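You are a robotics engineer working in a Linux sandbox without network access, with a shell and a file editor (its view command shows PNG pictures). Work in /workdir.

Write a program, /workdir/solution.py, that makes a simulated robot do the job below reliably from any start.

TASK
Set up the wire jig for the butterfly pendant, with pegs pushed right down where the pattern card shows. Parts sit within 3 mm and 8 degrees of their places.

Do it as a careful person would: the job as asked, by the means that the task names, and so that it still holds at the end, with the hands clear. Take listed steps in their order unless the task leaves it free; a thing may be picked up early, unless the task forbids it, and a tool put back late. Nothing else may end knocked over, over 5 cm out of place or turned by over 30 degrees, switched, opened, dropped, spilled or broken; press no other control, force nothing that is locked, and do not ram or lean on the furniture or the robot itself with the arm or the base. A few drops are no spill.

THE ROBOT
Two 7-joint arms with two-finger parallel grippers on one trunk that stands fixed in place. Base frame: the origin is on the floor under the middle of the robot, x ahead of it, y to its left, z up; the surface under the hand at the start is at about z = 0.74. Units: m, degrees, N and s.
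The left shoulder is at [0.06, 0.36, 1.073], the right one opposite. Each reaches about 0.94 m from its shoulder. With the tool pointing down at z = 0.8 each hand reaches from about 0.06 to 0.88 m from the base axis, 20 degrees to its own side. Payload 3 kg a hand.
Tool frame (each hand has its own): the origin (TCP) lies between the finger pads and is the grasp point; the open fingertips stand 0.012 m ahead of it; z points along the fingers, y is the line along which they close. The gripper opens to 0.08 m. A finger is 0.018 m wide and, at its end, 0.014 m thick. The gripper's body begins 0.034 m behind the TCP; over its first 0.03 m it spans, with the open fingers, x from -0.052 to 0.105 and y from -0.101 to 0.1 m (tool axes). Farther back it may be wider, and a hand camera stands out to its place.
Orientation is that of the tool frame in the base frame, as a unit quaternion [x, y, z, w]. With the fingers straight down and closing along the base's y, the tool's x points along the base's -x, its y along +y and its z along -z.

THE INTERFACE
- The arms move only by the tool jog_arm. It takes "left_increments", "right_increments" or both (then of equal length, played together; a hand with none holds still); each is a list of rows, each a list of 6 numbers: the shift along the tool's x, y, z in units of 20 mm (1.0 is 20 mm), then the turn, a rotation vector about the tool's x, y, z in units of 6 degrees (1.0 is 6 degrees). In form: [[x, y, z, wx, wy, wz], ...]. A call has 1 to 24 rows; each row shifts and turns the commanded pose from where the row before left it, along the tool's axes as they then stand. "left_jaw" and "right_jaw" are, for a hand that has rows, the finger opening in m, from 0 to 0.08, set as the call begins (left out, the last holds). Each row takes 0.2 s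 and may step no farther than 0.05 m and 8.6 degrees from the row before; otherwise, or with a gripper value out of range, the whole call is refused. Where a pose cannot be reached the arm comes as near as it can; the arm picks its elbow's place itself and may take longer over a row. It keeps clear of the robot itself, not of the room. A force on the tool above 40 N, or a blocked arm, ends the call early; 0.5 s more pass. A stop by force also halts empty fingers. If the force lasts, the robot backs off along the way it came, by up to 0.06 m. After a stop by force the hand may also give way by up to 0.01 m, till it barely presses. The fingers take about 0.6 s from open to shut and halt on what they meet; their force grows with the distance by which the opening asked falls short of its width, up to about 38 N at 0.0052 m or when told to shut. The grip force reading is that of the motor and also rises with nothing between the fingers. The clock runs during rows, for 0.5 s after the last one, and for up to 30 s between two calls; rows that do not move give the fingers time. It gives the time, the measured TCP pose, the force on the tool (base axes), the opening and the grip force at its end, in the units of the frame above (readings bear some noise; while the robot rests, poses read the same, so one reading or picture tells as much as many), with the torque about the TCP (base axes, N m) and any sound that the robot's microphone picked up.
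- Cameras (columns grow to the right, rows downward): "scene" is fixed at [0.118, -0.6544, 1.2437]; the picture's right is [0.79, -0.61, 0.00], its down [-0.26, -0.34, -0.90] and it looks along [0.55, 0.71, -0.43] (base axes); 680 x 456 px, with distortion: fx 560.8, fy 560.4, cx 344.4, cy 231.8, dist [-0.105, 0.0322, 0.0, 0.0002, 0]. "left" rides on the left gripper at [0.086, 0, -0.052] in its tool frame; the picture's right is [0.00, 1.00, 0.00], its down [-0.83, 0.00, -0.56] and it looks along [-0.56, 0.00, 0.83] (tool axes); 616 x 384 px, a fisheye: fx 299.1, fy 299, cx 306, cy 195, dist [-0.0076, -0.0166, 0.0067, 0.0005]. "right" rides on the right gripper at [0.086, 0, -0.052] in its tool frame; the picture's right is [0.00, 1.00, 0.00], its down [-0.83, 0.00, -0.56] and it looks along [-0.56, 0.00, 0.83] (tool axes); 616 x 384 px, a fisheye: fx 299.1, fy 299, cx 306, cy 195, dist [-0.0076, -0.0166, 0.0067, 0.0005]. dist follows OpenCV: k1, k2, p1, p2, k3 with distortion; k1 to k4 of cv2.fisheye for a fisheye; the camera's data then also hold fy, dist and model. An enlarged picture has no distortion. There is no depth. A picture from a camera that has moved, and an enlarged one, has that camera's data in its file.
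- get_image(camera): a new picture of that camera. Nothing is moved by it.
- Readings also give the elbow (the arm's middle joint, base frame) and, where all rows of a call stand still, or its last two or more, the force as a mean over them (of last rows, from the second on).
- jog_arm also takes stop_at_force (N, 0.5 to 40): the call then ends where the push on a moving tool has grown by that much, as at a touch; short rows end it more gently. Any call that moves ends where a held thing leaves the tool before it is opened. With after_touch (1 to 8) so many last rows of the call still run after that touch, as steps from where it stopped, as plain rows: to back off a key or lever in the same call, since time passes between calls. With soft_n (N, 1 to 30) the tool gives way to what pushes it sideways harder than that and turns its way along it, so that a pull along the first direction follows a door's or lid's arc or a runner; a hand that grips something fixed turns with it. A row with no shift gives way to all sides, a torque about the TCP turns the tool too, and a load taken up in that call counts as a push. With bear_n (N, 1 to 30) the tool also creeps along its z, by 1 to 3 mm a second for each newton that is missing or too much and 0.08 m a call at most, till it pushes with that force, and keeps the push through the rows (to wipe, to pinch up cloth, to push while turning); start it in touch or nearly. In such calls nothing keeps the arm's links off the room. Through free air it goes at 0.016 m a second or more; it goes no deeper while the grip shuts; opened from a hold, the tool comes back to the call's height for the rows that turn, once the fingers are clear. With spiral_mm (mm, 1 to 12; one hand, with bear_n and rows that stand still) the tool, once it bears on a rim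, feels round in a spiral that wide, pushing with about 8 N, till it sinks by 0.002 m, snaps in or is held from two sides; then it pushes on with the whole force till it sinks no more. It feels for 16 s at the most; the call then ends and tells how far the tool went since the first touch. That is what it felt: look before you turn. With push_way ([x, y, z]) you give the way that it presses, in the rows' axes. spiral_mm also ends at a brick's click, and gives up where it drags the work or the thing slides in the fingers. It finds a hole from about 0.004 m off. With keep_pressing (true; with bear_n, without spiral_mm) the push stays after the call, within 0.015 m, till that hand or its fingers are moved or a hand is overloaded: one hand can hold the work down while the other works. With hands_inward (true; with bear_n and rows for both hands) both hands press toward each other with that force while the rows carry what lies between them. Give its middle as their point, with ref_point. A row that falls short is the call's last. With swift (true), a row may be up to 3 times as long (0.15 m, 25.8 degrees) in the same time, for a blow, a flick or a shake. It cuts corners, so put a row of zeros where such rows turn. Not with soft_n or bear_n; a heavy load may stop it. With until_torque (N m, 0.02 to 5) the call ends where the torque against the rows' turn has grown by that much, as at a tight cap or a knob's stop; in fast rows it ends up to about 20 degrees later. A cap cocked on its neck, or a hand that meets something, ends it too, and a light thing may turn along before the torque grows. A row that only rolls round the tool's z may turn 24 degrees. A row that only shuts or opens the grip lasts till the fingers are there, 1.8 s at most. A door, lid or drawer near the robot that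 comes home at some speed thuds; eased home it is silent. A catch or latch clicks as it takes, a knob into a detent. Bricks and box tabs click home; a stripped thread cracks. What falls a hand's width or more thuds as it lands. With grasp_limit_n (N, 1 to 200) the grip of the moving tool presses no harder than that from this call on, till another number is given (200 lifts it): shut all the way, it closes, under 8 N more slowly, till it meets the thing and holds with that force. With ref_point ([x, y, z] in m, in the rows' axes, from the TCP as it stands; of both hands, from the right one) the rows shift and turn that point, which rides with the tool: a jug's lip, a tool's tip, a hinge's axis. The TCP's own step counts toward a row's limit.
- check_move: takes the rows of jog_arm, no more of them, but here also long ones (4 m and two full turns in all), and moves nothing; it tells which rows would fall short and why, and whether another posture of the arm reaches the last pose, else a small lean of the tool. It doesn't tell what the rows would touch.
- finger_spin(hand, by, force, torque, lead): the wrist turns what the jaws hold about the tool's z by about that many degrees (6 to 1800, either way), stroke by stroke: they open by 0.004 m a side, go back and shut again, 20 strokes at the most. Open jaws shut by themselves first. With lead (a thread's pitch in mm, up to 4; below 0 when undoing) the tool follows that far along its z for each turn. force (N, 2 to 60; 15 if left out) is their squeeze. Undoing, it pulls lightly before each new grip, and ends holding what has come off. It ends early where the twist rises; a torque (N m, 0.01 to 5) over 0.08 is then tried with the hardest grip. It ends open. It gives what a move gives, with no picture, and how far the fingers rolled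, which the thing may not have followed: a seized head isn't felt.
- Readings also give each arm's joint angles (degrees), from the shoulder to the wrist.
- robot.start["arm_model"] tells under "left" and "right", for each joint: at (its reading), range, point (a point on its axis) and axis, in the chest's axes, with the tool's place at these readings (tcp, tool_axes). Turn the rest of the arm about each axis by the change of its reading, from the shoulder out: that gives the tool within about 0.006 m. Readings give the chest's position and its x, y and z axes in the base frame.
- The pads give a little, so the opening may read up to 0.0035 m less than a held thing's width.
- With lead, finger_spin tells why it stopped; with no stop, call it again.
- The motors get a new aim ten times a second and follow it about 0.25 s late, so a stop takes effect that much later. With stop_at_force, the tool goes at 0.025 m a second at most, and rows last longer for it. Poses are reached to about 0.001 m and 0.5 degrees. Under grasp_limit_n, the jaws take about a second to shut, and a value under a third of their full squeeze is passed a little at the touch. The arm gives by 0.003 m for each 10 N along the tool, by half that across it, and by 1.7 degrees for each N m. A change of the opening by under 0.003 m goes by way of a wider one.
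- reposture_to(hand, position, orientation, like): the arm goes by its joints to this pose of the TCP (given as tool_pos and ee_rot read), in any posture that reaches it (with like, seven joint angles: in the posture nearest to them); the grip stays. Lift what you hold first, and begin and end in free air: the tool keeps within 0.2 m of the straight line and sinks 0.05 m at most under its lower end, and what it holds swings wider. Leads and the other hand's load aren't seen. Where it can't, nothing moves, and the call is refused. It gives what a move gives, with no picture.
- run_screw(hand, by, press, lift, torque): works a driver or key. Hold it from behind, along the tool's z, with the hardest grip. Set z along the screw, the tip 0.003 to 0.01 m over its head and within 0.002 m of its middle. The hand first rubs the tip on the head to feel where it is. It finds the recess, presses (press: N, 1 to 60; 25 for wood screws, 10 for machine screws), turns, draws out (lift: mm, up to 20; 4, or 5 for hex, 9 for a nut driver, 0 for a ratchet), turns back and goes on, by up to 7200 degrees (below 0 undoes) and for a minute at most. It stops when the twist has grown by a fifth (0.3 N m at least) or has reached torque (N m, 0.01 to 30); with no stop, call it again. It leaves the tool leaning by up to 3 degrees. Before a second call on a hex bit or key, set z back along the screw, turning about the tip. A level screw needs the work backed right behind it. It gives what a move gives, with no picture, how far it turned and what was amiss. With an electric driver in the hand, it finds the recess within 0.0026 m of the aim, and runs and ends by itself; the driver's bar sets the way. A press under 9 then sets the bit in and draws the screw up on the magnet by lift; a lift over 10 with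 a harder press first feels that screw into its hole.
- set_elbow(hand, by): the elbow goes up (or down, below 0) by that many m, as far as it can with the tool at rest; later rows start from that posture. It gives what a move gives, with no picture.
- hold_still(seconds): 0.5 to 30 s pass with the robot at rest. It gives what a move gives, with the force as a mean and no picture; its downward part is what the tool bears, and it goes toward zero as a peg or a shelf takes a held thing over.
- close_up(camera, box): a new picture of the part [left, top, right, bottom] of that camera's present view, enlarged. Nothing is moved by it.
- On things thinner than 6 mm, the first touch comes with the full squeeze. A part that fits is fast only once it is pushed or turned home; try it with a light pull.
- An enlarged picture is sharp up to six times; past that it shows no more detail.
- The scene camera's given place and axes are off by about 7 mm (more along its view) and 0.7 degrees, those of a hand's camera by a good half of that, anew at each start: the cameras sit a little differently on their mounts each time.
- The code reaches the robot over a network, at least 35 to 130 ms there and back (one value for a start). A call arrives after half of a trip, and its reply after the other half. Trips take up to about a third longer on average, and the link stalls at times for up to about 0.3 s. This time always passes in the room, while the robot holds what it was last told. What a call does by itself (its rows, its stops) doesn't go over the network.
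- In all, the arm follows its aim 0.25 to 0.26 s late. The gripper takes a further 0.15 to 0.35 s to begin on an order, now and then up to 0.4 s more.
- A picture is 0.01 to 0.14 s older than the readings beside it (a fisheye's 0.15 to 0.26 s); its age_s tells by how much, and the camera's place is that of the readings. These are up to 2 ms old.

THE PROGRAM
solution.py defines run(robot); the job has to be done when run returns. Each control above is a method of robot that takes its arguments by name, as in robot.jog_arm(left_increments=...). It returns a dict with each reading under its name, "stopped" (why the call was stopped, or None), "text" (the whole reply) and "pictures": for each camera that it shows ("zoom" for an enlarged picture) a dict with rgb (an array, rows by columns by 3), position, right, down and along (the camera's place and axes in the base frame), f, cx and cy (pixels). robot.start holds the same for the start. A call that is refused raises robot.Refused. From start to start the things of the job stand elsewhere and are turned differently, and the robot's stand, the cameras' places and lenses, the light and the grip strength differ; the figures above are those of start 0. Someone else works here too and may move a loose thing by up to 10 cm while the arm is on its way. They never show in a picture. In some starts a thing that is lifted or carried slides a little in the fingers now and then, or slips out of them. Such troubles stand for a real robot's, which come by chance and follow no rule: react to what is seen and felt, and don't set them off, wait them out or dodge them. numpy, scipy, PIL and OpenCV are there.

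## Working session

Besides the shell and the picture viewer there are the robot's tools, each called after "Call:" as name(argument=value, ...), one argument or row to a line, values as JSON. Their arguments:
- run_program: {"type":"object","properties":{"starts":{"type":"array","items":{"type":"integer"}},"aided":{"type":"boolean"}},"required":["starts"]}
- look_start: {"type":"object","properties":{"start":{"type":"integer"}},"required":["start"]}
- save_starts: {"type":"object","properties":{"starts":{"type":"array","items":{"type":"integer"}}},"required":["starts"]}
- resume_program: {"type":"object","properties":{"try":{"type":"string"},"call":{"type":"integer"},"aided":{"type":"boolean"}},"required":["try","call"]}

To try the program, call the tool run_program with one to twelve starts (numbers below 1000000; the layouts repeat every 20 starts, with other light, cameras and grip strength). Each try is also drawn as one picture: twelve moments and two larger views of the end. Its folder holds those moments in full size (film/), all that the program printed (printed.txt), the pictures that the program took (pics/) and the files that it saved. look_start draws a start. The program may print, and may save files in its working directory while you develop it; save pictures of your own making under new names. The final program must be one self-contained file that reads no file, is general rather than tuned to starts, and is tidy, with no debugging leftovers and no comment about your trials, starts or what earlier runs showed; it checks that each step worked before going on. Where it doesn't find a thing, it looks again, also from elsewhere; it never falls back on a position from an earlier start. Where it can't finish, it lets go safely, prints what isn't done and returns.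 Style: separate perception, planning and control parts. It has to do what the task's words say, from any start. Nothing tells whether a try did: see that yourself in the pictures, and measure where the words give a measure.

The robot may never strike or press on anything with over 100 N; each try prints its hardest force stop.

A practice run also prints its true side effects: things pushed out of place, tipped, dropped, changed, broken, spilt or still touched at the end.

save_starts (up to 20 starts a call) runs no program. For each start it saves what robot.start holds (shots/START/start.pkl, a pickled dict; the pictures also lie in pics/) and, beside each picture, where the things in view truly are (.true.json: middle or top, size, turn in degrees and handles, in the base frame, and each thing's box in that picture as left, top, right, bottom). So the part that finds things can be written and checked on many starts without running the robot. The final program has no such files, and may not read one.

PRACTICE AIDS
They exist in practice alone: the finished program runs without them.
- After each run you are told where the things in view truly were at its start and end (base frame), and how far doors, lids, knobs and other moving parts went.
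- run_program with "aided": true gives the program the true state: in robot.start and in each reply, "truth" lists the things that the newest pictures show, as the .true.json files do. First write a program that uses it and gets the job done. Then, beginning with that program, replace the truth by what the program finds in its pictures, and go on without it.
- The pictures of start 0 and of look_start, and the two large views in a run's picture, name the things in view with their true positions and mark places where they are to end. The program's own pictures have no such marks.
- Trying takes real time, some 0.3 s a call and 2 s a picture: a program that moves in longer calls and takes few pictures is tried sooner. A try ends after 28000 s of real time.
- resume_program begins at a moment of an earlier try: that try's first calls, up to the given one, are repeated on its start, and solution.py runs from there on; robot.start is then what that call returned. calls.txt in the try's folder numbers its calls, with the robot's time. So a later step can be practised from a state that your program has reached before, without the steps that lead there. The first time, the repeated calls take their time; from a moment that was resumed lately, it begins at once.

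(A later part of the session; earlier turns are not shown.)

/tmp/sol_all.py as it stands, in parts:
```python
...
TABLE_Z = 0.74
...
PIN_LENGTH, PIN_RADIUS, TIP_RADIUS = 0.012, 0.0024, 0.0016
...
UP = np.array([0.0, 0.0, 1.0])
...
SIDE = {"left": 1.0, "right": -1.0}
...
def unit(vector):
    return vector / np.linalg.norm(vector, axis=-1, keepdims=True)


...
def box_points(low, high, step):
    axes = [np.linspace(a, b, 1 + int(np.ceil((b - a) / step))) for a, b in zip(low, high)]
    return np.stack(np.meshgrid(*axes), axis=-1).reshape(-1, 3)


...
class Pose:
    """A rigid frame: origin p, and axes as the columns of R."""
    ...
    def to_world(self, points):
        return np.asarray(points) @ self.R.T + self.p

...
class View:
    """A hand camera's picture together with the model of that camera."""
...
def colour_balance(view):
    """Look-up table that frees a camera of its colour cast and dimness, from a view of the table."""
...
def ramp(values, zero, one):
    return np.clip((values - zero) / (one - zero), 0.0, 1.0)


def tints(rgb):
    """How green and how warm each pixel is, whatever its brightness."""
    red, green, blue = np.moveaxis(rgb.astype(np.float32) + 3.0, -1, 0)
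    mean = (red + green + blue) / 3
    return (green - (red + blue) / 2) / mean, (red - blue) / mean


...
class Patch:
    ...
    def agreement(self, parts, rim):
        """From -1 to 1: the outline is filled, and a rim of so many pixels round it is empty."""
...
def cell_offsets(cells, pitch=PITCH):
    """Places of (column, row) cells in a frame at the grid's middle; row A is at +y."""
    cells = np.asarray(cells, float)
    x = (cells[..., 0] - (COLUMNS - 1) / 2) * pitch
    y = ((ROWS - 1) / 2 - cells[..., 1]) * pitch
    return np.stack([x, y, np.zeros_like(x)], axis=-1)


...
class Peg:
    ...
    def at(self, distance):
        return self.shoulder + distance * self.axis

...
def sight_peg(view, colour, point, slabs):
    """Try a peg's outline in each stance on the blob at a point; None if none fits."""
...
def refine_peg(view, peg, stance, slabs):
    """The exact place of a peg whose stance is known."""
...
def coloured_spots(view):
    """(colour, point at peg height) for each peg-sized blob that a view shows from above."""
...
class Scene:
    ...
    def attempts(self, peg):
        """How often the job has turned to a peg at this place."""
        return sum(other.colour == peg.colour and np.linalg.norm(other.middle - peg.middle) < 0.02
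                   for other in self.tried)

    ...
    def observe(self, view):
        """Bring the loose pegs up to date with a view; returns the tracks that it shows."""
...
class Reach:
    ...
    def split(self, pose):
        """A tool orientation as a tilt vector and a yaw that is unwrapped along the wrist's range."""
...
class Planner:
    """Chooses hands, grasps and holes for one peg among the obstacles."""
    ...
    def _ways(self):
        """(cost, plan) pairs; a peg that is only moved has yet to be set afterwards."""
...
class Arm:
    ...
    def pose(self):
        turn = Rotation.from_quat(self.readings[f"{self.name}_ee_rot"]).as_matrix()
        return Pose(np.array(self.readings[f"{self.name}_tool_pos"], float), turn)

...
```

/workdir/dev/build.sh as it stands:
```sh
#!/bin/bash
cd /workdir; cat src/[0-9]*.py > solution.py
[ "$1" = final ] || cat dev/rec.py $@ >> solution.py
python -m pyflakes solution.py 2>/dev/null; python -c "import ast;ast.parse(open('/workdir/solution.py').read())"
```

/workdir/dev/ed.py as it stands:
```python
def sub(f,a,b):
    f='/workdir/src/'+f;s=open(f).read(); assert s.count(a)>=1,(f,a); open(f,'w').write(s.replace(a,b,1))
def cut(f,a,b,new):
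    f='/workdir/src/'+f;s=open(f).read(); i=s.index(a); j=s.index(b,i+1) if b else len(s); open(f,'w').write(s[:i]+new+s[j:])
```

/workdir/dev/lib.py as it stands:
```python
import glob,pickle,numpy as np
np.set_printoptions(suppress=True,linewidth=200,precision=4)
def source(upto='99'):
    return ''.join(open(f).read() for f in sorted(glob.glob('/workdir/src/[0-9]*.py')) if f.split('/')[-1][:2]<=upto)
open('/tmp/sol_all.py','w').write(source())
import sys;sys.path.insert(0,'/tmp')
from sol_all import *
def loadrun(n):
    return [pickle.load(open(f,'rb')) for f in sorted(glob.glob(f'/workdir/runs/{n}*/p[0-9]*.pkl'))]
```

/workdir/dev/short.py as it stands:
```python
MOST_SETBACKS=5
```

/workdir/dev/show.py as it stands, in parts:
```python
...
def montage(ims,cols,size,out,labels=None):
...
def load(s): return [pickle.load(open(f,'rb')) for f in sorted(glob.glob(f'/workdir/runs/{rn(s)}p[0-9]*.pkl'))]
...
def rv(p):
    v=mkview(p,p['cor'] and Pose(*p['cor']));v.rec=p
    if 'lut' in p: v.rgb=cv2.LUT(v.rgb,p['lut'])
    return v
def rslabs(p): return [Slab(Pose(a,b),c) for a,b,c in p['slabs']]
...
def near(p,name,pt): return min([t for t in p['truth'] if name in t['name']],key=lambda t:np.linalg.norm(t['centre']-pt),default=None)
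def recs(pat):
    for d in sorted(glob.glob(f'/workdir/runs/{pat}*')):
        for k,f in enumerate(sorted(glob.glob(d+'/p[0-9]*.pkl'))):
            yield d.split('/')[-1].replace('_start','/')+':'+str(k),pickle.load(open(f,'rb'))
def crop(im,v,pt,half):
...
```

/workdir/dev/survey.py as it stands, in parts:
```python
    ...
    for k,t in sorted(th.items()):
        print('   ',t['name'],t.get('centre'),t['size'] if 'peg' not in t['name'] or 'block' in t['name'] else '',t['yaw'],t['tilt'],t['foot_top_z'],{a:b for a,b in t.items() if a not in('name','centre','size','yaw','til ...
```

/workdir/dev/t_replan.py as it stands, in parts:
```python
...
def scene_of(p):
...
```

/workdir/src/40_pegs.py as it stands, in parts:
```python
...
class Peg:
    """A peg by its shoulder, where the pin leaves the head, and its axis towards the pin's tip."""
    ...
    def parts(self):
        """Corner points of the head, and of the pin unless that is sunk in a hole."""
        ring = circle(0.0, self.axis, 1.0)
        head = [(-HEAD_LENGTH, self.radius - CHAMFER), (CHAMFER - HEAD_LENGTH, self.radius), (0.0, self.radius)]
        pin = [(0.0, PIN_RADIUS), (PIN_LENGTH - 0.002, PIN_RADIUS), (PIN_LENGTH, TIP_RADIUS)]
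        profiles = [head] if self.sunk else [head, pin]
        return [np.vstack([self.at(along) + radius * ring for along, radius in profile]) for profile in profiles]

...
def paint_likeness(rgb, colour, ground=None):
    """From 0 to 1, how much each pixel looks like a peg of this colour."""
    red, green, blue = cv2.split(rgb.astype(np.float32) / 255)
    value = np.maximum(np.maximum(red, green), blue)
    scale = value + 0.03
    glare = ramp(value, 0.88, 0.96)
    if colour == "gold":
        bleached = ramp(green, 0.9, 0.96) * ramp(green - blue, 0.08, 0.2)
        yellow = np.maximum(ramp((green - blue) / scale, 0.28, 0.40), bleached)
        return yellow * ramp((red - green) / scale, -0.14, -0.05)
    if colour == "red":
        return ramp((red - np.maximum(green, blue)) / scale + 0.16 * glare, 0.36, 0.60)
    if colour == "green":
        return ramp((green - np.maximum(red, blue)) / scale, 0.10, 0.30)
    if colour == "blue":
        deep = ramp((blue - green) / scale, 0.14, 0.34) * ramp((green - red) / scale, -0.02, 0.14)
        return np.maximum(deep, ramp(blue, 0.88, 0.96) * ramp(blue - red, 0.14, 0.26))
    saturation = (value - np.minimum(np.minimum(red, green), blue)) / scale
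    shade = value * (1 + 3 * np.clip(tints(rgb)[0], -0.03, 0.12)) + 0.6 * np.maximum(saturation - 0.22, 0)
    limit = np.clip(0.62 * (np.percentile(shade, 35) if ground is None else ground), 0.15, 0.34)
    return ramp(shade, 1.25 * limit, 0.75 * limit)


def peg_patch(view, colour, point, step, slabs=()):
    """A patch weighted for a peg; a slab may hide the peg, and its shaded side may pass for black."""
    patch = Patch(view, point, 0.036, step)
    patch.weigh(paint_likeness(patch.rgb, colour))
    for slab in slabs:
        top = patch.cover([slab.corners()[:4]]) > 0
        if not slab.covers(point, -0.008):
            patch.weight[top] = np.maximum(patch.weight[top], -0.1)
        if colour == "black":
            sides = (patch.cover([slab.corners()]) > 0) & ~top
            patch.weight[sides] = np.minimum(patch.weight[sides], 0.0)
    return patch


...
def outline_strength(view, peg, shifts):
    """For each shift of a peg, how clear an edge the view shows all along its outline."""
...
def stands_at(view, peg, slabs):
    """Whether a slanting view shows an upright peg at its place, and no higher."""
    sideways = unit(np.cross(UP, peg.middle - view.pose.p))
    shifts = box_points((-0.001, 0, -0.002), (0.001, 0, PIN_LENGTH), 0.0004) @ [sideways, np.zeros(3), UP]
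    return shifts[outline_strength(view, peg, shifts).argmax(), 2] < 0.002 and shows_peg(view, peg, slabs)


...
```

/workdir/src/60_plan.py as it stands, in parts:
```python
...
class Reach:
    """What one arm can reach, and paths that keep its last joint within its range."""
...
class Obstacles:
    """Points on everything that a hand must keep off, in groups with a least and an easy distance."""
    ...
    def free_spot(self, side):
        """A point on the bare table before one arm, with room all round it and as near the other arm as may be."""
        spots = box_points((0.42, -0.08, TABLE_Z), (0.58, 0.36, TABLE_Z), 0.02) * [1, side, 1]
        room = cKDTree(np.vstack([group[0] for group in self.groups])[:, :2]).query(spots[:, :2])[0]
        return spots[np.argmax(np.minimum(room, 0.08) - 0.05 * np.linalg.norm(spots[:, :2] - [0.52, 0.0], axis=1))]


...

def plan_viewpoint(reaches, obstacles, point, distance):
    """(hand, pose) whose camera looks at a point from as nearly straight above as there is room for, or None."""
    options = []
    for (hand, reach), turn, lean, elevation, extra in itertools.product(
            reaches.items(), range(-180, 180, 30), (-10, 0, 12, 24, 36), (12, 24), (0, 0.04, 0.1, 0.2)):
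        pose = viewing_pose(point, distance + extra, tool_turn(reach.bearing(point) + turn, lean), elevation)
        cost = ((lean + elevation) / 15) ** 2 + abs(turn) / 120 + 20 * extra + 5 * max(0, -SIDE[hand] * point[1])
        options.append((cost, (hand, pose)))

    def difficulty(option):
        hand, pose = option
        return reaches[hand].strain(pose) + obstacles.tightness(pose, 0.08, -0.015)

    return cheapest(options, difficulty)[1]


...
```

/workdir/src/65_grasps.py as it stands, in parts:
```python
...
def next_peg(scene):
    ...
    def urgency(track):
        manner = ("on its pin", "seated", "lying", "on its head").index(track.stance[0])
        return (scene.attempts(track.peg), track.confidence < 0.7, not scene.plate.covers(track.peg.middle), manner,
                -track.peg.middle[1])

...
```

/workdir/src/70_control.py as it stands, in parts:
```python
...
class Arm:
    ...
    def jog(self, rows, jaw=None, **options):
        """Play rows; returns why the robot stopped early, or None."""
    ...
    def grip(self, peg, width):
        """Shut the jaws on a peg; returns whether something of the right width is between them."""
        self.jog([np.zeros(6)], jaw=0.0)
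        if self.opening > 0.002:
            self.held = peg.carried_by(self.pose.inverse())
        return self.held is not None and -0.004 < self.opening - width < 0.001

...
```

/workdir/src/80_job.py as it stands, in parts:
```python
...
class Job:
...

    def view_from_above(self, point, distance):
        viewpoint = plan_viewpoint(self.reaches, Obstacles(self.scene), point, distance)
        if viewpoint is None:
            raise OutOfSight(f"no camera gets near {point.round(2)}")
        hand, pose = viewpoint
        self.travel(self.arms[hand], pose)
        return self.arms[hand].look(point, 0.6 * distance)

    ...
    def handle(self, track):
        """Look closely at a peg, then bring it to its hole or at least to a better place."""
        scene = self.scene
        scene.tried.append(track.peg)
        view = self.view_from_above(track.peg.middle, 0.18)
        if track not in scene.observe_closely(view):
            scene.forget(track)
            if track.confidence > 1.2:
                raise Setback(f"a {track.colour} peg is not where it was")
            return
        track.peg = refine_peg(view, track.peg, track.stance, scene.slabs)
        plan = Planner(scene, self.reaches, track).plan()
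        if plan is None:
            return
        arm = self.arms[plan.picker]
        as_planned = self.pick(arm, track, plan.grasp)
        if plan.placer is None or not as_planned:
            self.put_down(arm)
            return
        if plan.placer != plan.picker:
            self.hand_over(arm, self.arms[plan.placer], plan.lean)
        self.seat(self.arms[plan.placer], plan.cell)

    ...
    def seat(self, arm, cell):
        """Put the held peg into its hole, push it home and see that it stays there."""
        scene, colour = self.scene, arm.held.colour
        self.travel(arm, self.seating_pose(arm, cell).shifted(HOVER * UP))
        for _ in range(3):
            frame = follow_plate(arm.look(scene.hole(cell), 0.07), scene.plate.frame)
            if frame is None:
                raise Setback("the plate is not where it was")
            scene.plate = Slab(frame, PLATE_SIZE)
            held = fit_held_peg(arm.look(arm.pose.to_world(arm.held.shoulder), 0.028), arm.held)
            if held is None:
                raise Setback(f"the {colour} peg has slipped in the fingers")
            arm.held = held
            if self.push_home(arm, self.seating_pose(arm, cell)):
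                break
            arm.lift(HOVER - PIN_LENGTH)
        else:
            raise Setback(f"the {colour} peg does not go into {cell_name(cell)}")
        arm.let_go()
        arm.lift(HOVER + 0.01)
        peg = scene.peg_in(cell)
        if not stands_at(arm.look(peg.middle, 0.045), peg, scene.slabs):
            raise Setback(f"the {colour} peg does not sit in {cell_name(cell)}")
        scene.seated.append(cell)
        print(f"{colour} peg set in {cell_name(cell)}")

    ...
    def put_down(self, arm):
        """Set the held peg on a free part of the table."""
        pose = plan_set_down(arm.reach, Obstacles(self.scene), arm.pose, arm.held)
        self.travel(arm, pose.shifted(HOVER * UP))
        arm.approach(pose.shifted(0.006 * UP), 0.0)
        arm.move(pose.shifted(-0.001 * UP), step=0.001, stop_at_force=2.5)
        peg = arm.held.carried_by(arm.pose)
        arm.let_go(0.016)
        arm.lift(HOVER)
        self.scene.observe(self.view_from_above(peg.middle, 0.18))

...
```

View /workdir/dev/v1.png

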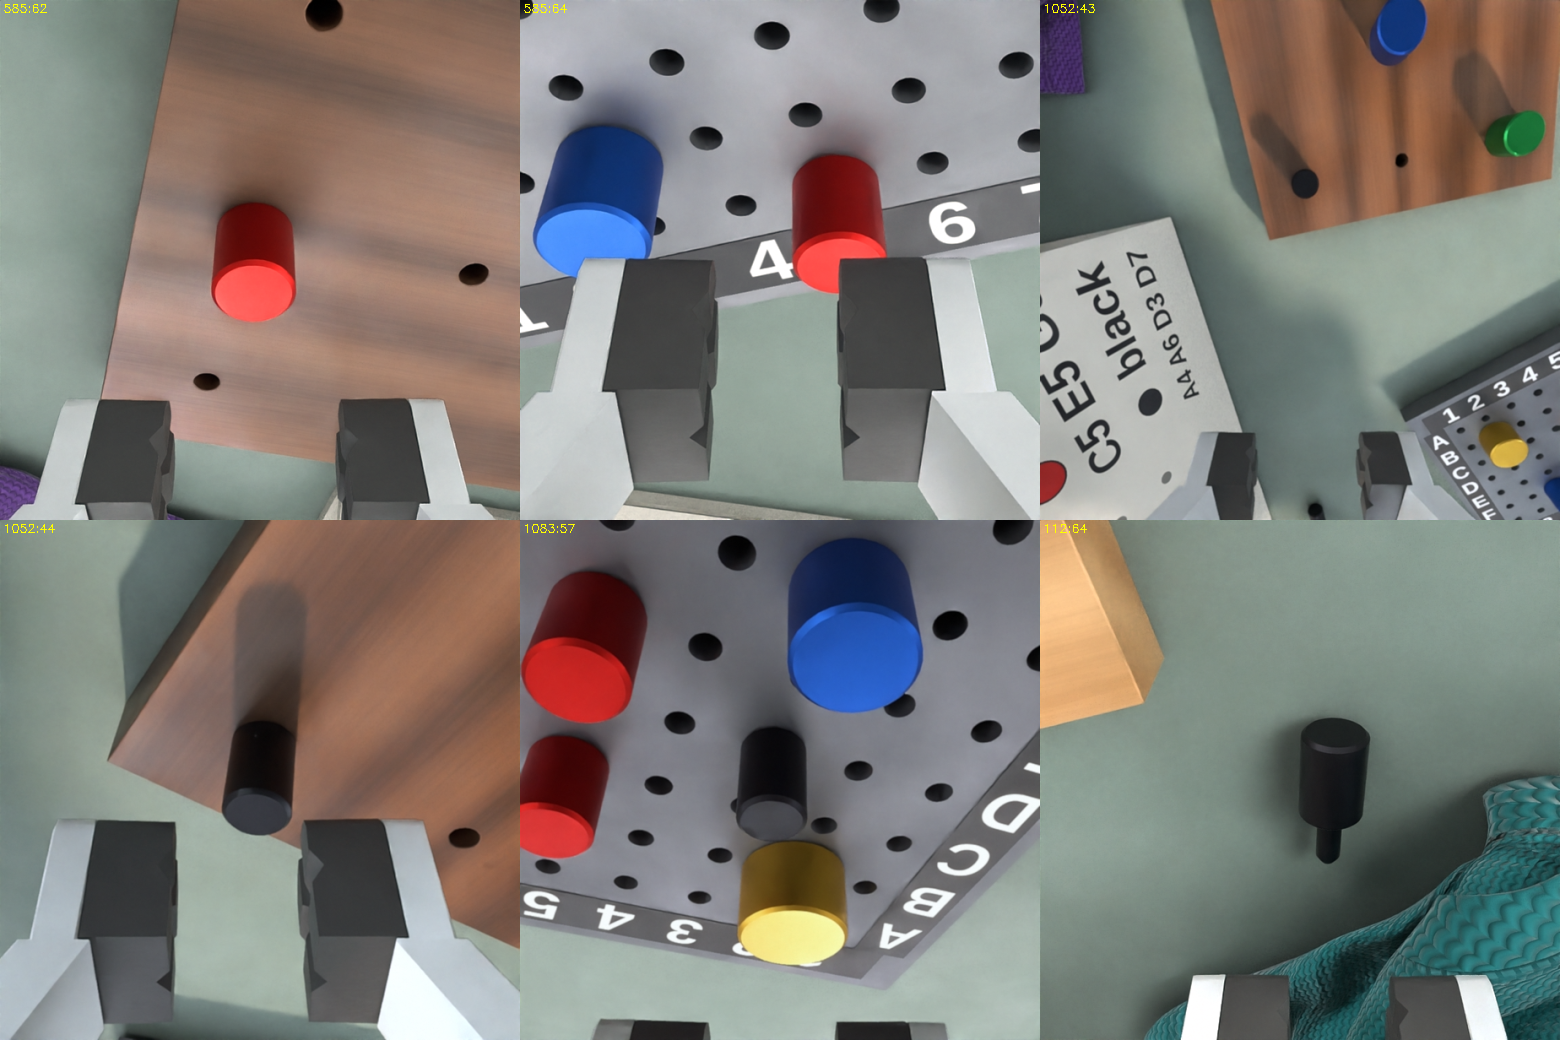

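```bash
cd /workdir/dev; cat t_seat.py t_pick.py; python - <<'E'
s=open('/workdir/dev/show.py').read()
s=s.replace("            yield d.split('/')[-1].replace('_start','/')+':'+str(k),pickle.load(open(f,'rb'))","""            p=pickle.load(open(f,'rb'))
            if 'lut' not in p: p['lut']=lut_of(int(d.split('start')[-1]),p['cam'])
            yield d.split('/')[-1].replace('_start','/')+':'+str(k),p""")
s+='''
import functools
@functools.cache
def lut_of(s,h):
    st=pickle.load(open(f'/workdir/shots/{s}/start.pkl','rb'))
    return colour_balance(View(st['pictures'][h],Pose(np.array(st[h+'_tool_pos']),Rotation.from_quat(st[h+'_ee_rot']).as_matrix()),0.08))
'''
open('/workdir/dev/show.py','w').write(s)
E
cat > t_stance.py <<'E'
from show import *
from multiprocessing import Pool
def one(d):
  out=[]
  for name,p in recs(d+'/../'+d if 0 else d):
    if p['tag']!='handle' or name.split(':')[0].replace('/','_start')!=d: continue
    v=rv(p);sl=rslabs(p);c=p['cur'][0]
    t=near(p,c+' jig',p['cur'][1])
    if t is None or np.linalg.norm(t['centre']-p['cur'][1])>0.03: continue
    z=t['foot_top_z'];lying=z[1]-z[0]<0.027
    man='lying' if lying else 'on its pin' if z[0]<0.742 else 'seated'
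    pts=[q for cc,q in coloured_spots(v) if cc==c and np.linalg.norm(q[:2]-t['centre'][:2])<0.02]
    S=[s for s in (sight_peg(v,c,q,sl) for q in pts) if s]
    if not S: out.append((name,c,man,0,0,0,0));continue
    s=S[0];st=max([k for k in s.merits if k[0]==man],key=s.merits.get,default=None)
    err=st and np.linalg.norm(refine_peg(v,s.pegs[st],st,sl).at(-0.003)[:2]-t['centre'][:2])*1e3
    out.append((name,c,man,s.merits.get(st,0),max([m for k,m in s.merits.items() if (k[0]=='lying')!=lying],default=0),s.agreement,err or 0))
  return out
D=[d.split('/')[-1] for pat in sys.argv[1:] for d in sorted(glob.glob(f'/workdir/runs/{pat}_*'))]
R=[r for o in Pool(4).map(one,D) for r in o]
for r in R:
    if r[3]<0.93 or r[4]>0.97 or r[5]<0.6 or r[6]>1.8: print(r[:3],np.round(r[3:],2))
A=np.array([r[3:] for r in R if r[1]=='black']);print(len(R),len(A),A.mean(0))
E
nproc; time python t_stance.py 013 014 021
```

```text
from show import *
R=[];N=[];S=box_points((-0.0015,-0.0015,0),(0.0015,0.0015,0),0.0004);RS=[];RN=[]
for n,p in recs(sys.argv[1]):
    if p['tag']=='handle/seat' and not p['held']:
        v=rv(p);sl=rslabs(p);H=sl[0].frame.to_world(cell_offsets(ALL_CELLS));pg=Peg(p['cur'][0],H[np.argmin(np.linalg.norm((H-v.tool.p)[:,:2],axis=1))],-UP,True)
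        sh=box_points((-0.001,0,-0.002),(0.001,0,PIN_LENGTH),0.0004)@[unit(np.cross(UP,pg.middle-v.pose.p)),np.zeros(3),UP];rise=sh[outline_strength(v,pg,sh).argmax(),2];RS.append(rise*1e3)
        ag=peg_patch(v,pg.colour,pg.middle,0.0005,sl).agreement(pg.parts(),4);o=outline_strength(v,pg,S).max();R.append((o,ag,crop(v.rgb,v,pg.middle,.03),f'{n} {o:.2f} {ag:.2f}'))
    if p['tag'].endswith('check_plate'):
        v=rv(p);sl=rslabs(p)
        for c in map(tuple,ALL_CELLS.tolist()):
            col=p['seated'].get(c)
            if not col and any(max(abs(c[0]-d[0]),abs(c[1]-d[1]))<2 for d in p['seated']): continue
            pg=Peg(col or ['black','gold'][sum(c)%2],sl[0].frame.to_world(cell_offsets(c)),-UP,True);ag=peg_patch(v,pg.colour,pg.middle,0.0005,sl).agreement(pg.parts(),4);o=outline_strength(v,pg,S).max()
            (R if col else N).append((o,ag,crop(v.rgb,v,pg.middle,.03),f'{n} {cell_name(c)} {o:.2f} {ag:.2f}'))
print(len(R),len(N),np.unique(np.round(RS,1),return_counts=True))
for k in(0,1): print('pos',np.sort([r[k] for r in R])[:8].round(2),'neg',np.sort([r[k] for r in N])[-6:].round(2))
R.sort(key=lambda r:r[0]);montage([r[2] for r in R[:12]],6,230,'v2.png',[r[3] for r in R])
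from show import *
ims=[];L=[];E={}
for n,p in recs(sys.argv[1]):
    if p['tag'] in('handle','handle/pick') and p['cur']:
        v=rv(p);pg=Peg(*p['cur'][:3]);st=p['cur'][3];sl=rslabs(p)
        if p['tag']=='handle':
            s=sight_peg(v,pg.colour,pg.middle,sl)
            if not s or st not in s.pegs or s.merits[st]<.8: continue
            pg=s.pegs[st]
        r=refine_peg(v,pg,st,sl);t=near(p,pg.colour,pg.shoulder)
        if t is None: continue
        ax=r.axis if r.lying else np.array([1.,0,0]);B=np.array([ax,np.cross(UP,ax)])
        e0,e=(B@(q.at(-.003)-t['centre'])*1e3 for q in(pg,r));ye=(heading(r.axis)-t['yaw'])%180-90 if r.lying else 0
        ag=peg_patch(v,r.colour,r.middle,0.0005,sl).agreement(r.parts(),4)
        E.setdefault((p['tag'],bool(r.lying),r.colour=='black'),[]).append([*e0,*e,ye,ag])
        if np.abs(e).max()>1.6 or abs(ye)>6 or ag<.6:
            print(n,p['tag'],r.colour,st[0],e0.round(1),e.round(1),round(ye),round(ag,2));im=v.rgb.copy();draw(im,v,r);ims.append(crop(im,v,r.middle,.035));L.append(n)
for k,e in sorted(E.items()): print(k,len(e),np.median(e,0).round(1),np.std(e,0).round(1))
if ims: montage(ims[:18],6,230,'v1.png',L)
2
('013/3:68', 'gold', 'on its pin') [0.82 1.   0.91 2.24]
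('014/11:92', 'black', 'lying') [1.   0.62 0.91 2.01]
('014/11:111', 'black', 'lying') [1.   0.57 0.96 1.97]
('014/15:63', 'black', 'lying') [1.   0.65 0.93 2.09]
('014/16:28', 'red', 'on its pin') [0.91 0.54 0.98 1.26]
('014/16:64', 'gold', 'on its pin') [0.73 1.   0.78 5.55]
('014/17:28', 'red', 'on its pin') [0.92 0.42 1.   0.34]
('014/18:36', 'red', 'on its pin') [0.89 0.39 1.   0.43]
('014/18:79', 'red', 'on its pin') [0.92 0.45 1.   0.64]
('014/19:28', 'red', 'on its pin') [0.89 0.39 1.   1.17]
('014/19:58', 'black', 'lying') [1.   0.66 0.89 2.17]
('014/19:66', 'gold', 'on its pin') [0.75 1.   0.92 5.85]
('014/2:85', 'blue', 'on its pin') [0.86 1.   0.97 6.07]
('014/8:23', 'red', 'on its pin') [0.92 0.44 1.   0.95]
('014/9:74', 'gold', 'on its pin') [0.82 1.   0.91 5.31]
('014/9:87', 'gold', 'seated') [0.83 1.   0.99 3.29]
('021/1037:28', 'red', 'on its pin') [0.91 0.41 1.   0.84]
('021/1052:43', 'black', 'seated') [0.75 1.   0.63 1.17]
('021/1052:87', 'black', 'seated') [0.85 1.   0.65 1.3 ]
('021/1053:23', 'red', 'on its pin') [0.92 0.44 1.   0.35]
('021/1078:35', 'red', 'on its pin') [0.92 0.41 1.   0.16]
('021/1078:55', 'gold', 'on its pin') [0.87 0.77 1.   0.76]
('021/1083:84', 'gold', 'on its pin') [0.75 1.   0.97 4.61]
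('021/851:87', 'gold', 'on its pin') [0.85 0.77 1.   1.98]
369 168 [0.9976 0.5398 0.9261 0.8096]
real	0m25.359s
user	0m42.136s
sys	0m4.488s
```

```bash
cd /workdir/dev; sed -i "s/lying=z\[1\]-z\[0\]<0.027/lying=t['centre'][2]<0.7535/" t_stance.py; sed -i 's/if r\[3\]<0.93 or/if r[3]<0.87 or/; s/r\[6\]>1.8/r[6]>2.2/' t_stance.py; python - <<'E'
from ed import *
sub('40_pegs.py','''0.6 * np.maximum(saturation - 0.22, 0)
''','''0.6 * np.maximum(saturation - 0.22, 0)
    shade += 1.5 * np.clip(red - blue - 0.01, 0, 0.06)
''')
E
python t_stance.py 013 014 021; python - <<'E'
from show import *
ims=[]
for r,k in ((1052,43),(1052,87),(1083,57)):
    p=pickle.load(open(f'/workdir/runs/021_start{r}/p{k:03d}.pkl','rb'));v=rv(p);sl=rslabs(p)
    pt=p['cur'][1]
    if r==1083:
        pg=Peg('black',sl[0].frame.to_world(cell_offsets((2,3))),-UP,True);pt=pg.middle
        sh=box_points((-0.001,0,-0.002),(0.001,0,PIN_LENGTH),0.0004)@[unit(np.cross(UP,pg.middle-v.pose.p)),np.zeros(3),UP];o=outline_strength(v,pg,sh);print(sh[o.argmax()],o.max(),o[sh[:,2]>0.004].max())
        print(peg_patch(v,'black',pt,0.0005,sl).agreement(pg.parts(),4),outline_strength(v,pg,box_points((-0.0015,-0.0015,0),(0.0015,0.0015,0),0.0004)).max())
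    P=peg_patch(v,'black',pt,0.0003,sl);ims+=[P.rgb,P.weight*127+127]
montage(ims,6,240,'v1.png')
E
python t_seat.py '0[12][1-4]'
```

```text
('013/5:38', 'black', 'seated') [1.   0.   0.51 1.73]
('014/11:56', 'blue', 'seated') [0.87 1.   0.89 7.05]
('014/19:33', 'black', 'seated') [1.   0.   0.51 0.32]
('014/9:87', 'gold', 'seated') [0.83 1.   0.99 3.29]
('021/851:87', 'gold', 'on its pin') [0.85 0.77 1.   1.98]
369 168 [1.     0.5278 0.9253 0.8207]
[-0.0002 -0.      0.002 ] 0.6736784083610162 0.4648177978253658
0.7347596552407728 0.6670473796937626
748 742 (array([-2. , -1.6, -1.2, -0.8, -0.4,  0. ,  0.4,  0.8,  1.2,  1.6,  2. ]), array([  2,   1,   1,   9,  45, 109,  82,  42,  11,   1,   1]))
pos [0.45 0.47 0.48 0.51 0.52 0.53 0.53 0.53] neg [0.28 0.28 0.28 0.28 0.3  0.32]
pos [-0.11  0.18  0.22  0.22  0.25  0.27  0.34  0.36] neg [0. 0. 0. 0. 0. 0.]
```

View /workdir/dev/v1.png

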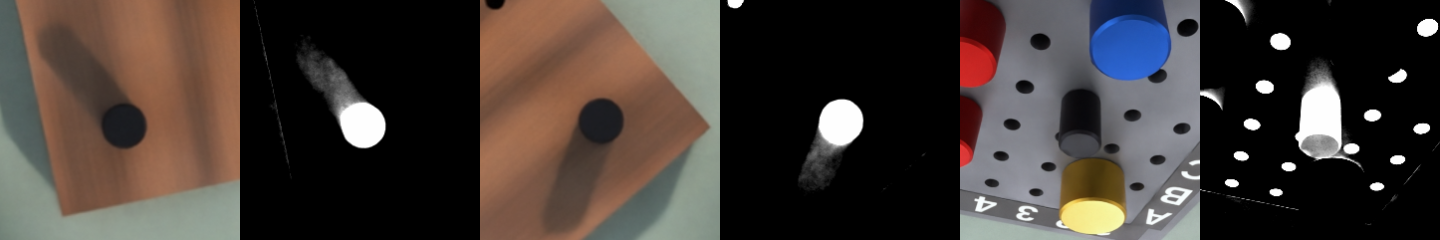

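```bash
cd /workdir/dev; cat > t_show.py <<'E'
from show import *
ims=[];L=[]
for a in sys.argv[1:]:
    r,k=a.split(':');s=int(r.split('/')[1]);p=pickle.load(open(f"/workdir/runs/{r.replace('/','_start')}/p{int(k):03d}.pkl",'rb'))
    if 'lut' not in p: p['lut']=lut_of(s,p['cam'])
    v=rv(p);P=peg_patch(v,p['cur'][0],p['cur'][1],0.0003,rslabs(p));ims+=[P.rgb,P.weight*127+127];L+=[a,'']
montage(ims,8,200,'v1.png',L)
E
python t_show.py 013/5:38 014/19:33 014/11:56 014/9:87
```

```text
(no output)
```

View /workdir/dev/v1.png

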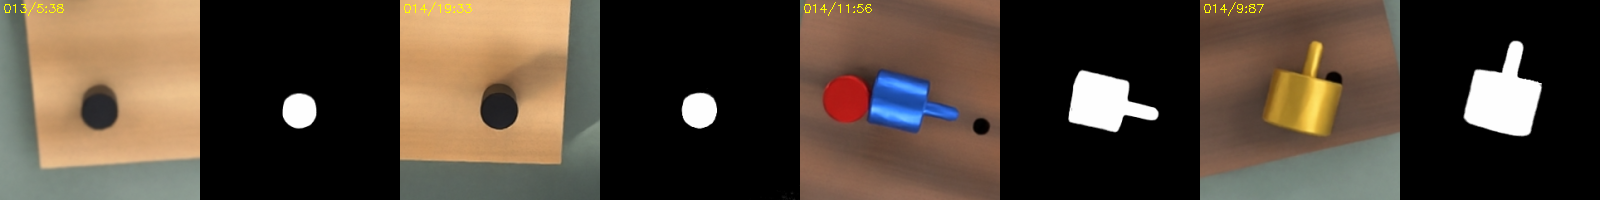

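```bash
cd /workdir/dev; python - <<'E'
from ed import *
cut('40_pegs.py','    shade = value * (1','def peg_patch','''    shade = value * (1 + 3 * np.clip(tints(rgb)[0], -0.03, 0.12))
    limit = np.clip(0.62 * (np.percentile(shade, 35) if ground is None else ground), 0.15, 0.34)
    return ramp(shade + 0.6 * np.maximum(saturation - 0.22, 0), 1.25 * limit, 0.75 * limit)


''')
sub('40_pegs.py','.argmax(), 2] < 0.002 and','.argmax(), 2] < 0.003 and')
E
sed -i "s/    if r\[3\]<0.87 or/    if r[1:3]==('black','seated') or r[3]<0.87 or/" t_stance.py; python t_stance.py 013 014 021; python t_pick.py '0[12][134]' | tail -40
```

```text
('013/1:33', 'black', 'seated') [1.   0.   0.96 0.5 ]
('013/4:28', 'black', 'seated') [1.   0.   0.95 1.21]
('013/5:38', 'black', 'seated') [1.   0.   0.61 1.2 ]
('013/5:83', 'black', 'seated') [1.   0.34 0.98 0.94]
('014/11:56', 'blue', 'seated') [0.87 1.   0.89 7.05]
('014/11:110', 'black', 'seated') [1.   0.1  1.   1.49]
('014/15:33', 'black', 'seated') [1.   0.   0.96 0.69]
('014/15:53', 'black', 'seated') [1.   0.   1.   0.46]
('014/17:43', 'black', 'seated') [1.   0.   0.97 1.07]
('014/18:84', 'black', 'seated') [1.   0.   1.   0.39]
('014/19:33', 'black', 'seated') [1.   0.   0.68 0.74]
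('014/2:60', 'black', 'seated') [1.   0.   0.98 0.9 ]
('014/2:65', 'black', 'seated') [1.   0.   1.   0.69]
('014/6:33', 'black', 'seated') [1.   0.   0.94 0.45]
('014/7:49', 'black', 'seated') [1.   0.   1.   0.87]
('014/9:87', 'gold', 'seated') [0.83 1.   0.99 3.29]
('021/1024:28', 'black', 'seated') [1.   0.   0.95 0.41]
('021/1037:43', 'black', 'seated') [1.   0.   0.98 1.23]
('021/1052:43', 'black', 'seated') [1.   0.65 0.93 1.12]
('021/1052:66', 'black', 'seated') [1.   0.01 1.   1.09]
('021/1052:87', 'black', 'seated') [1.   0.5  0.98 1.39]
('021/1053:48', 'black', 'seated') [1.   0.23 0.99 0.38]
('021/1078:60', 'black', 'seated') [1.  0.  0.9 1.1]
('021/1083:69', 'black', 'seated') [1.   0.07 1.   0.79]
('021/112:43', 'black', 'seated') [1.   0.   1.   0.51]
('021/112:53', 'black', 'seated') [1.   0.   1.   0.33]
('021/585:46', 'black', 'seated') [1.   0.   0.78 0.55]
('021/851:87', 'gold', 'on its pin') [0.85 0.77 1.   1.98]
369 168 [1.     0.5312 0.9298 0.8106]
014/9:39 handle/pick red seated [-1.4  1. ] [-2.2  0.3] 0 0.99
014/9:44 handle/pick blue lying [-0.3 -1.3] [-2.5 -0.7] -1 0.99
014/9:49 handle/pick black lying [0.  0.3] [3.1 2.6] -2 0.98
014/9:52 handle/pick black lying [1.2 0.4] [2.4 0.1] 1 0.75
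014/9:57 handle/pick black lying [-0.2  1.3] [-0.3  3.6] -4 0.98
014/9:60 handle/pick black lying [-0.1  1. ] [2.  0.4] 0 0.96
014/9:65 handle/pick black lying [-1.4  0.1] [-2.4  0.4] 0 0.96
014/9:70 handle/pick black lying [-1.1  0.3] [-2.2  0.5] 0 0.94
014/9:74 handle gold lying [0.6 2.2] [0.6 1.9] -1 0.99
014/9:87 handle gold seated [ 2.7 -1.2] [ 2.8 -1.5] 0 0.83
014/9:88 handle/pick gold lying [2.  0.1] [2.7 0.1] 0 0.98
021/1024:19 handle/pick gold on its pin [ 0.3 -0.3] [ 0.2 -0.1] 0 0.29
021/1024:29 handle/pick black seated [ 0.1 -0.4] [ 1.  -0.7] 0 0.58
021/1024:88 handle/pick black lying [0.2 1. ] [0.3 2.2] -2 0.85
021/1024:147 handle/pick black lying [0.  0.6] [-0.   1.6] -3 0.96
021/1052:33 handle gold on its pin [-0.5 -1.4] [-0.3 -1.7] 0 1.0
021/1052:44 handle/pick black lying [10.1  0.4] [ 4.1 -0.2] -64 0.76
021/1052:67 handle/pick black seated [-0.4 -1. ] [-0.5 -0.9] 0 0.59
021/1052:72 handle/pick black lying [ 0.2 -1. ] [-0.3 -1.7] 0 0.99
021/1078:19 handle/pick gold on its pin [-57.4 -44.2] [-41.9  50.3] 0 0.0
021/1078:51 handle/pick blue seated [-1.1  0.4] [-1.6  0.4] 0 0.95
021/1078:56 handle/pick gold on its head [-0.7  0.6] [-2.  0.] 0 0.99
021/1078:71 handle/pick black lying [1.  0.7] [0.1 2.3] -3 0.98
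021/1083:54 handle/pick black lying [-1.1 -1.3] [-1.8 -0.7] 1 0.77
021/1088:63 handle/pick black lying [ 39.8 -86.4] [  84.7 -133. ] 48 0.0
021/112:54 handle/pick black seated [0.3 0.2] [0.1 0.1] 0 0.35
021/585:24 handle/pick blue on its pin [-26.3  90.1] [72.8 25.4] 0 0.0
021/851:34 handle/pick gold on its pin [67.9 44.3] [137. -36.] 0 0.0
021/851:73 handle/pick black lying [-0.8 -0.6] [-2.1 -0.3] 2 0.97
021/851:78 handle/pick black lying [ 0.7 -0.2] [ 2.5 -0.4] -1 0.89
021/851:83 handle/pick black lying [-1. -1.] [-1.9 -0.3] 2 0.99
021/851:88 handle/pick gold on its head [-1.4  0.6] [-2.2  0.2] 0 0.99
('handle', False, False) 193 [-0.1 -0.  -0.1  0.   0.   1. ] [0.6 0.9 0.6 0.9 0.  0. ]
('handle', False, True) 25 [ 0.  -0.   0.  -0.1  0.   1. ] [0.5 0.8 0.5 0.7 0.  0.1]
('handle', True, False) 14 [ 0.  -0.1  0.   0.1  0.1  1. ] [0.4 0.9 0.4 0.9 0.5 0.1]
('handle', True, True) 144 [-0.   0.   0.1  0.   0.2  1. ] [0.6 0.7 0.6 0.7 0.9 0.1]
('handle/pick', False, False) 191 [-0.1 -0.  -0.1  0.   0.   1. ] [ 8.7  9.6 19.9  6.8  0.   0.2]
('handle/pick', False, True) 23 [ 0.1 -0.1 -0.1 -0.1  0.   0.7] [0.5 0.6 0.6 0.6 0.  0.2]
('handle/pick', True, False) 17 [-0.   0.1 -0.4  0.1  0.1  1. ] [0.7 0.9 1.2 0.7 0.4 0.1]
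('handle/pick', True, True) 141 [ 0.1  0.  -0.1 -0.1  0.1  1. ] [ 8.6  7.7  9.5 11.3  7.   0.2]
```

```bash
cd /workdir/dev; python - <<'E'
from ed import *
sub('70_control.py','''        self.jog([np.zeros(6)], jaw=0.0)
''','''        for _ in range(3):
            if not self.jog([np.zeros(6)], jaw=0.0):
                break
''')
sub('60_plan.py','''def plan_viewpoint(reaches, obstacles, point, distance):
    """(hand, pose) whose camera looks at a point from as nearly straight above as there is room for, or None."""''','''def plan_viewpoint(reaches, obstacles, point, distance, slant):
    """(hand, pose) whose camera looks down at a point as nearly at this slant as there is room for, or None."""''')
sub('60_plan.py','((lean + elevation) / 15)','((lean + elevation - slant) / 15)')
sub('80_job.py','def view_from_above(self, point, distance):','def view_from_above(self, point, distance, slant=0):')
sub('80_job.py','Obstacles(self.scene), point, distance)','Obstacles(self.scene), point, distance, slant)')
sub('80_job.py','''        scene.tried.append(track.peg)
        view = self.view_from_above(track.peg.middle, 0.18)''','''        slant = (0, 0, 24, 12)[scene.attempts(track.peg) % 4]
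        scene.tried.append(track.peg)
        view = self.view_from_above(track.peg.middle, 0.18, slant)''')
sub('80_job.py','self.scene.observe(self.view_from_above(peg.middle, 0.18))','self.scene.observe(self.view_from_above(peg.middle, 0.18, slant=24))')
E
python - <<'E'
from t_replan import *
import time
st=pickle.load(open(f'/workdir/shots/1024/start.pkl','rb'));reaches={h:Reach(h,st) for h in SIDE}
p=pickle.load(open('/workdir/runs/021_start1024/p153.pkl','rb'))
sc,t=scene_of(p);sc.heights=p['heights'].astype(float);t0=time.time();P=Planner(sc,reaches,t)
for c,pl in P._ways(): print(round(c,2),pl.picker,pl.placer,pl.cell,pl.lean)
print(time.time()-t0)
for s in range(20):
    f=(glob.glob(f'/workdir/runs/01[34]_start{s}/p019.pkl')+[None])[0]
    if f:
        sc,t=scene_of(pickle.load(open(f,'rb')));O=Obstacles(sc);print(s,sc.plate.frame.p[:2].round(2),O.free_spot(1)[:2],O.free_spot(-1)[:2])
E
./build.sh dev/short.py; awk 'length>120' ../src/*.py
```

```text
inf left right (5, 0) 15
inf left right (5, 0) 20
inf left right (5, 0) 24
inf left None None 0.0
inf right left None 15
5.17 right left (5, 0) 20
4.96 right left (5, 0) 24
7.45 right None None 0.0
0.36425137519836426
0 [0.58 0.03] [0.42 0.  ] [ 0.42 -0.  ]
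1 [ 0.59 -0.02] [0.44 0.06] [0.46 0.08]
2 [0.64 0.05] [ 0.5  -0.08] [ 0.44 -0.02]
3 [ 0.53 -0.04] [0.52 0.12] [ 0.42 -0.2 ]
4 [0.77 0.  ] [0.52 0.  ] [ 0.52 -0.  ]
5 [0.58 0.08] [ 0.48 -0.06] [ 0.48 -0.06]
6 [0.63 0.07] [ 0.48 -0.02] [ 0.48 -0.02]
7 [0.57 0.17] [ 0.5  -0.02] [ 0.5  -0.02]
8 [0.6  0.13] [ 0.48 -0.04] [ 0.48 -0.04]
9 [0.53 0.05] [0.48 0.24] [ 0.48 -0.12]
10 [ 0.57 -0.03] [0.42 0.1 ] [ 0.46 -0.16]
11 [0.56 0.08] [ 0.42 -0.08] [ 0.42 -0.08]
15 [0.61 0.11] [ 0.52 -0.04] [ 0.52 -0.04]
16 [0.6  0.09] [ 0.46 -0.02] [ 0.46 -0.02]
17 [ 0.68 -0.03] [0.5 0. ] [ 0.5 -0. ]
18 [0.63 0.12] [ 0.52 -0.04] [ 0.52 -0.04]
19 [0.7  0.09] [0.52 0.  ] [ 0.52 -0.  ]
        cost = ((lean + elevation - slant) / 15) ** 2 + abs(turn) / 120 + 20 * extra + 5 * max(0, -SIDE[hand] * point[1])
```

```bash
cd /workdir/dev; python - <<'E'
from ed import *
sub('60_plan.py','box_points((0.42, -0.08, TABLE_Z)','box_points((0.46, -0.06, TABLE_Z)')
sub('60_plan.py','''        cost = ((lean + elevation - slant) / 15) ** 2 + abs(turn) / 120 + 20 * extra + 5 * max(0, -SIDE[hand] * point[1])
''','''        overreach = max(0, -SIDE[hand] * point[1])
        cost = ((lean + elevation - slant) / 15) ** 2 + abs(turn) / 120 + 20 * extra + 5 * overreach
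''')
E
./build.sh dev/short.py
```

```text
(no output)
```

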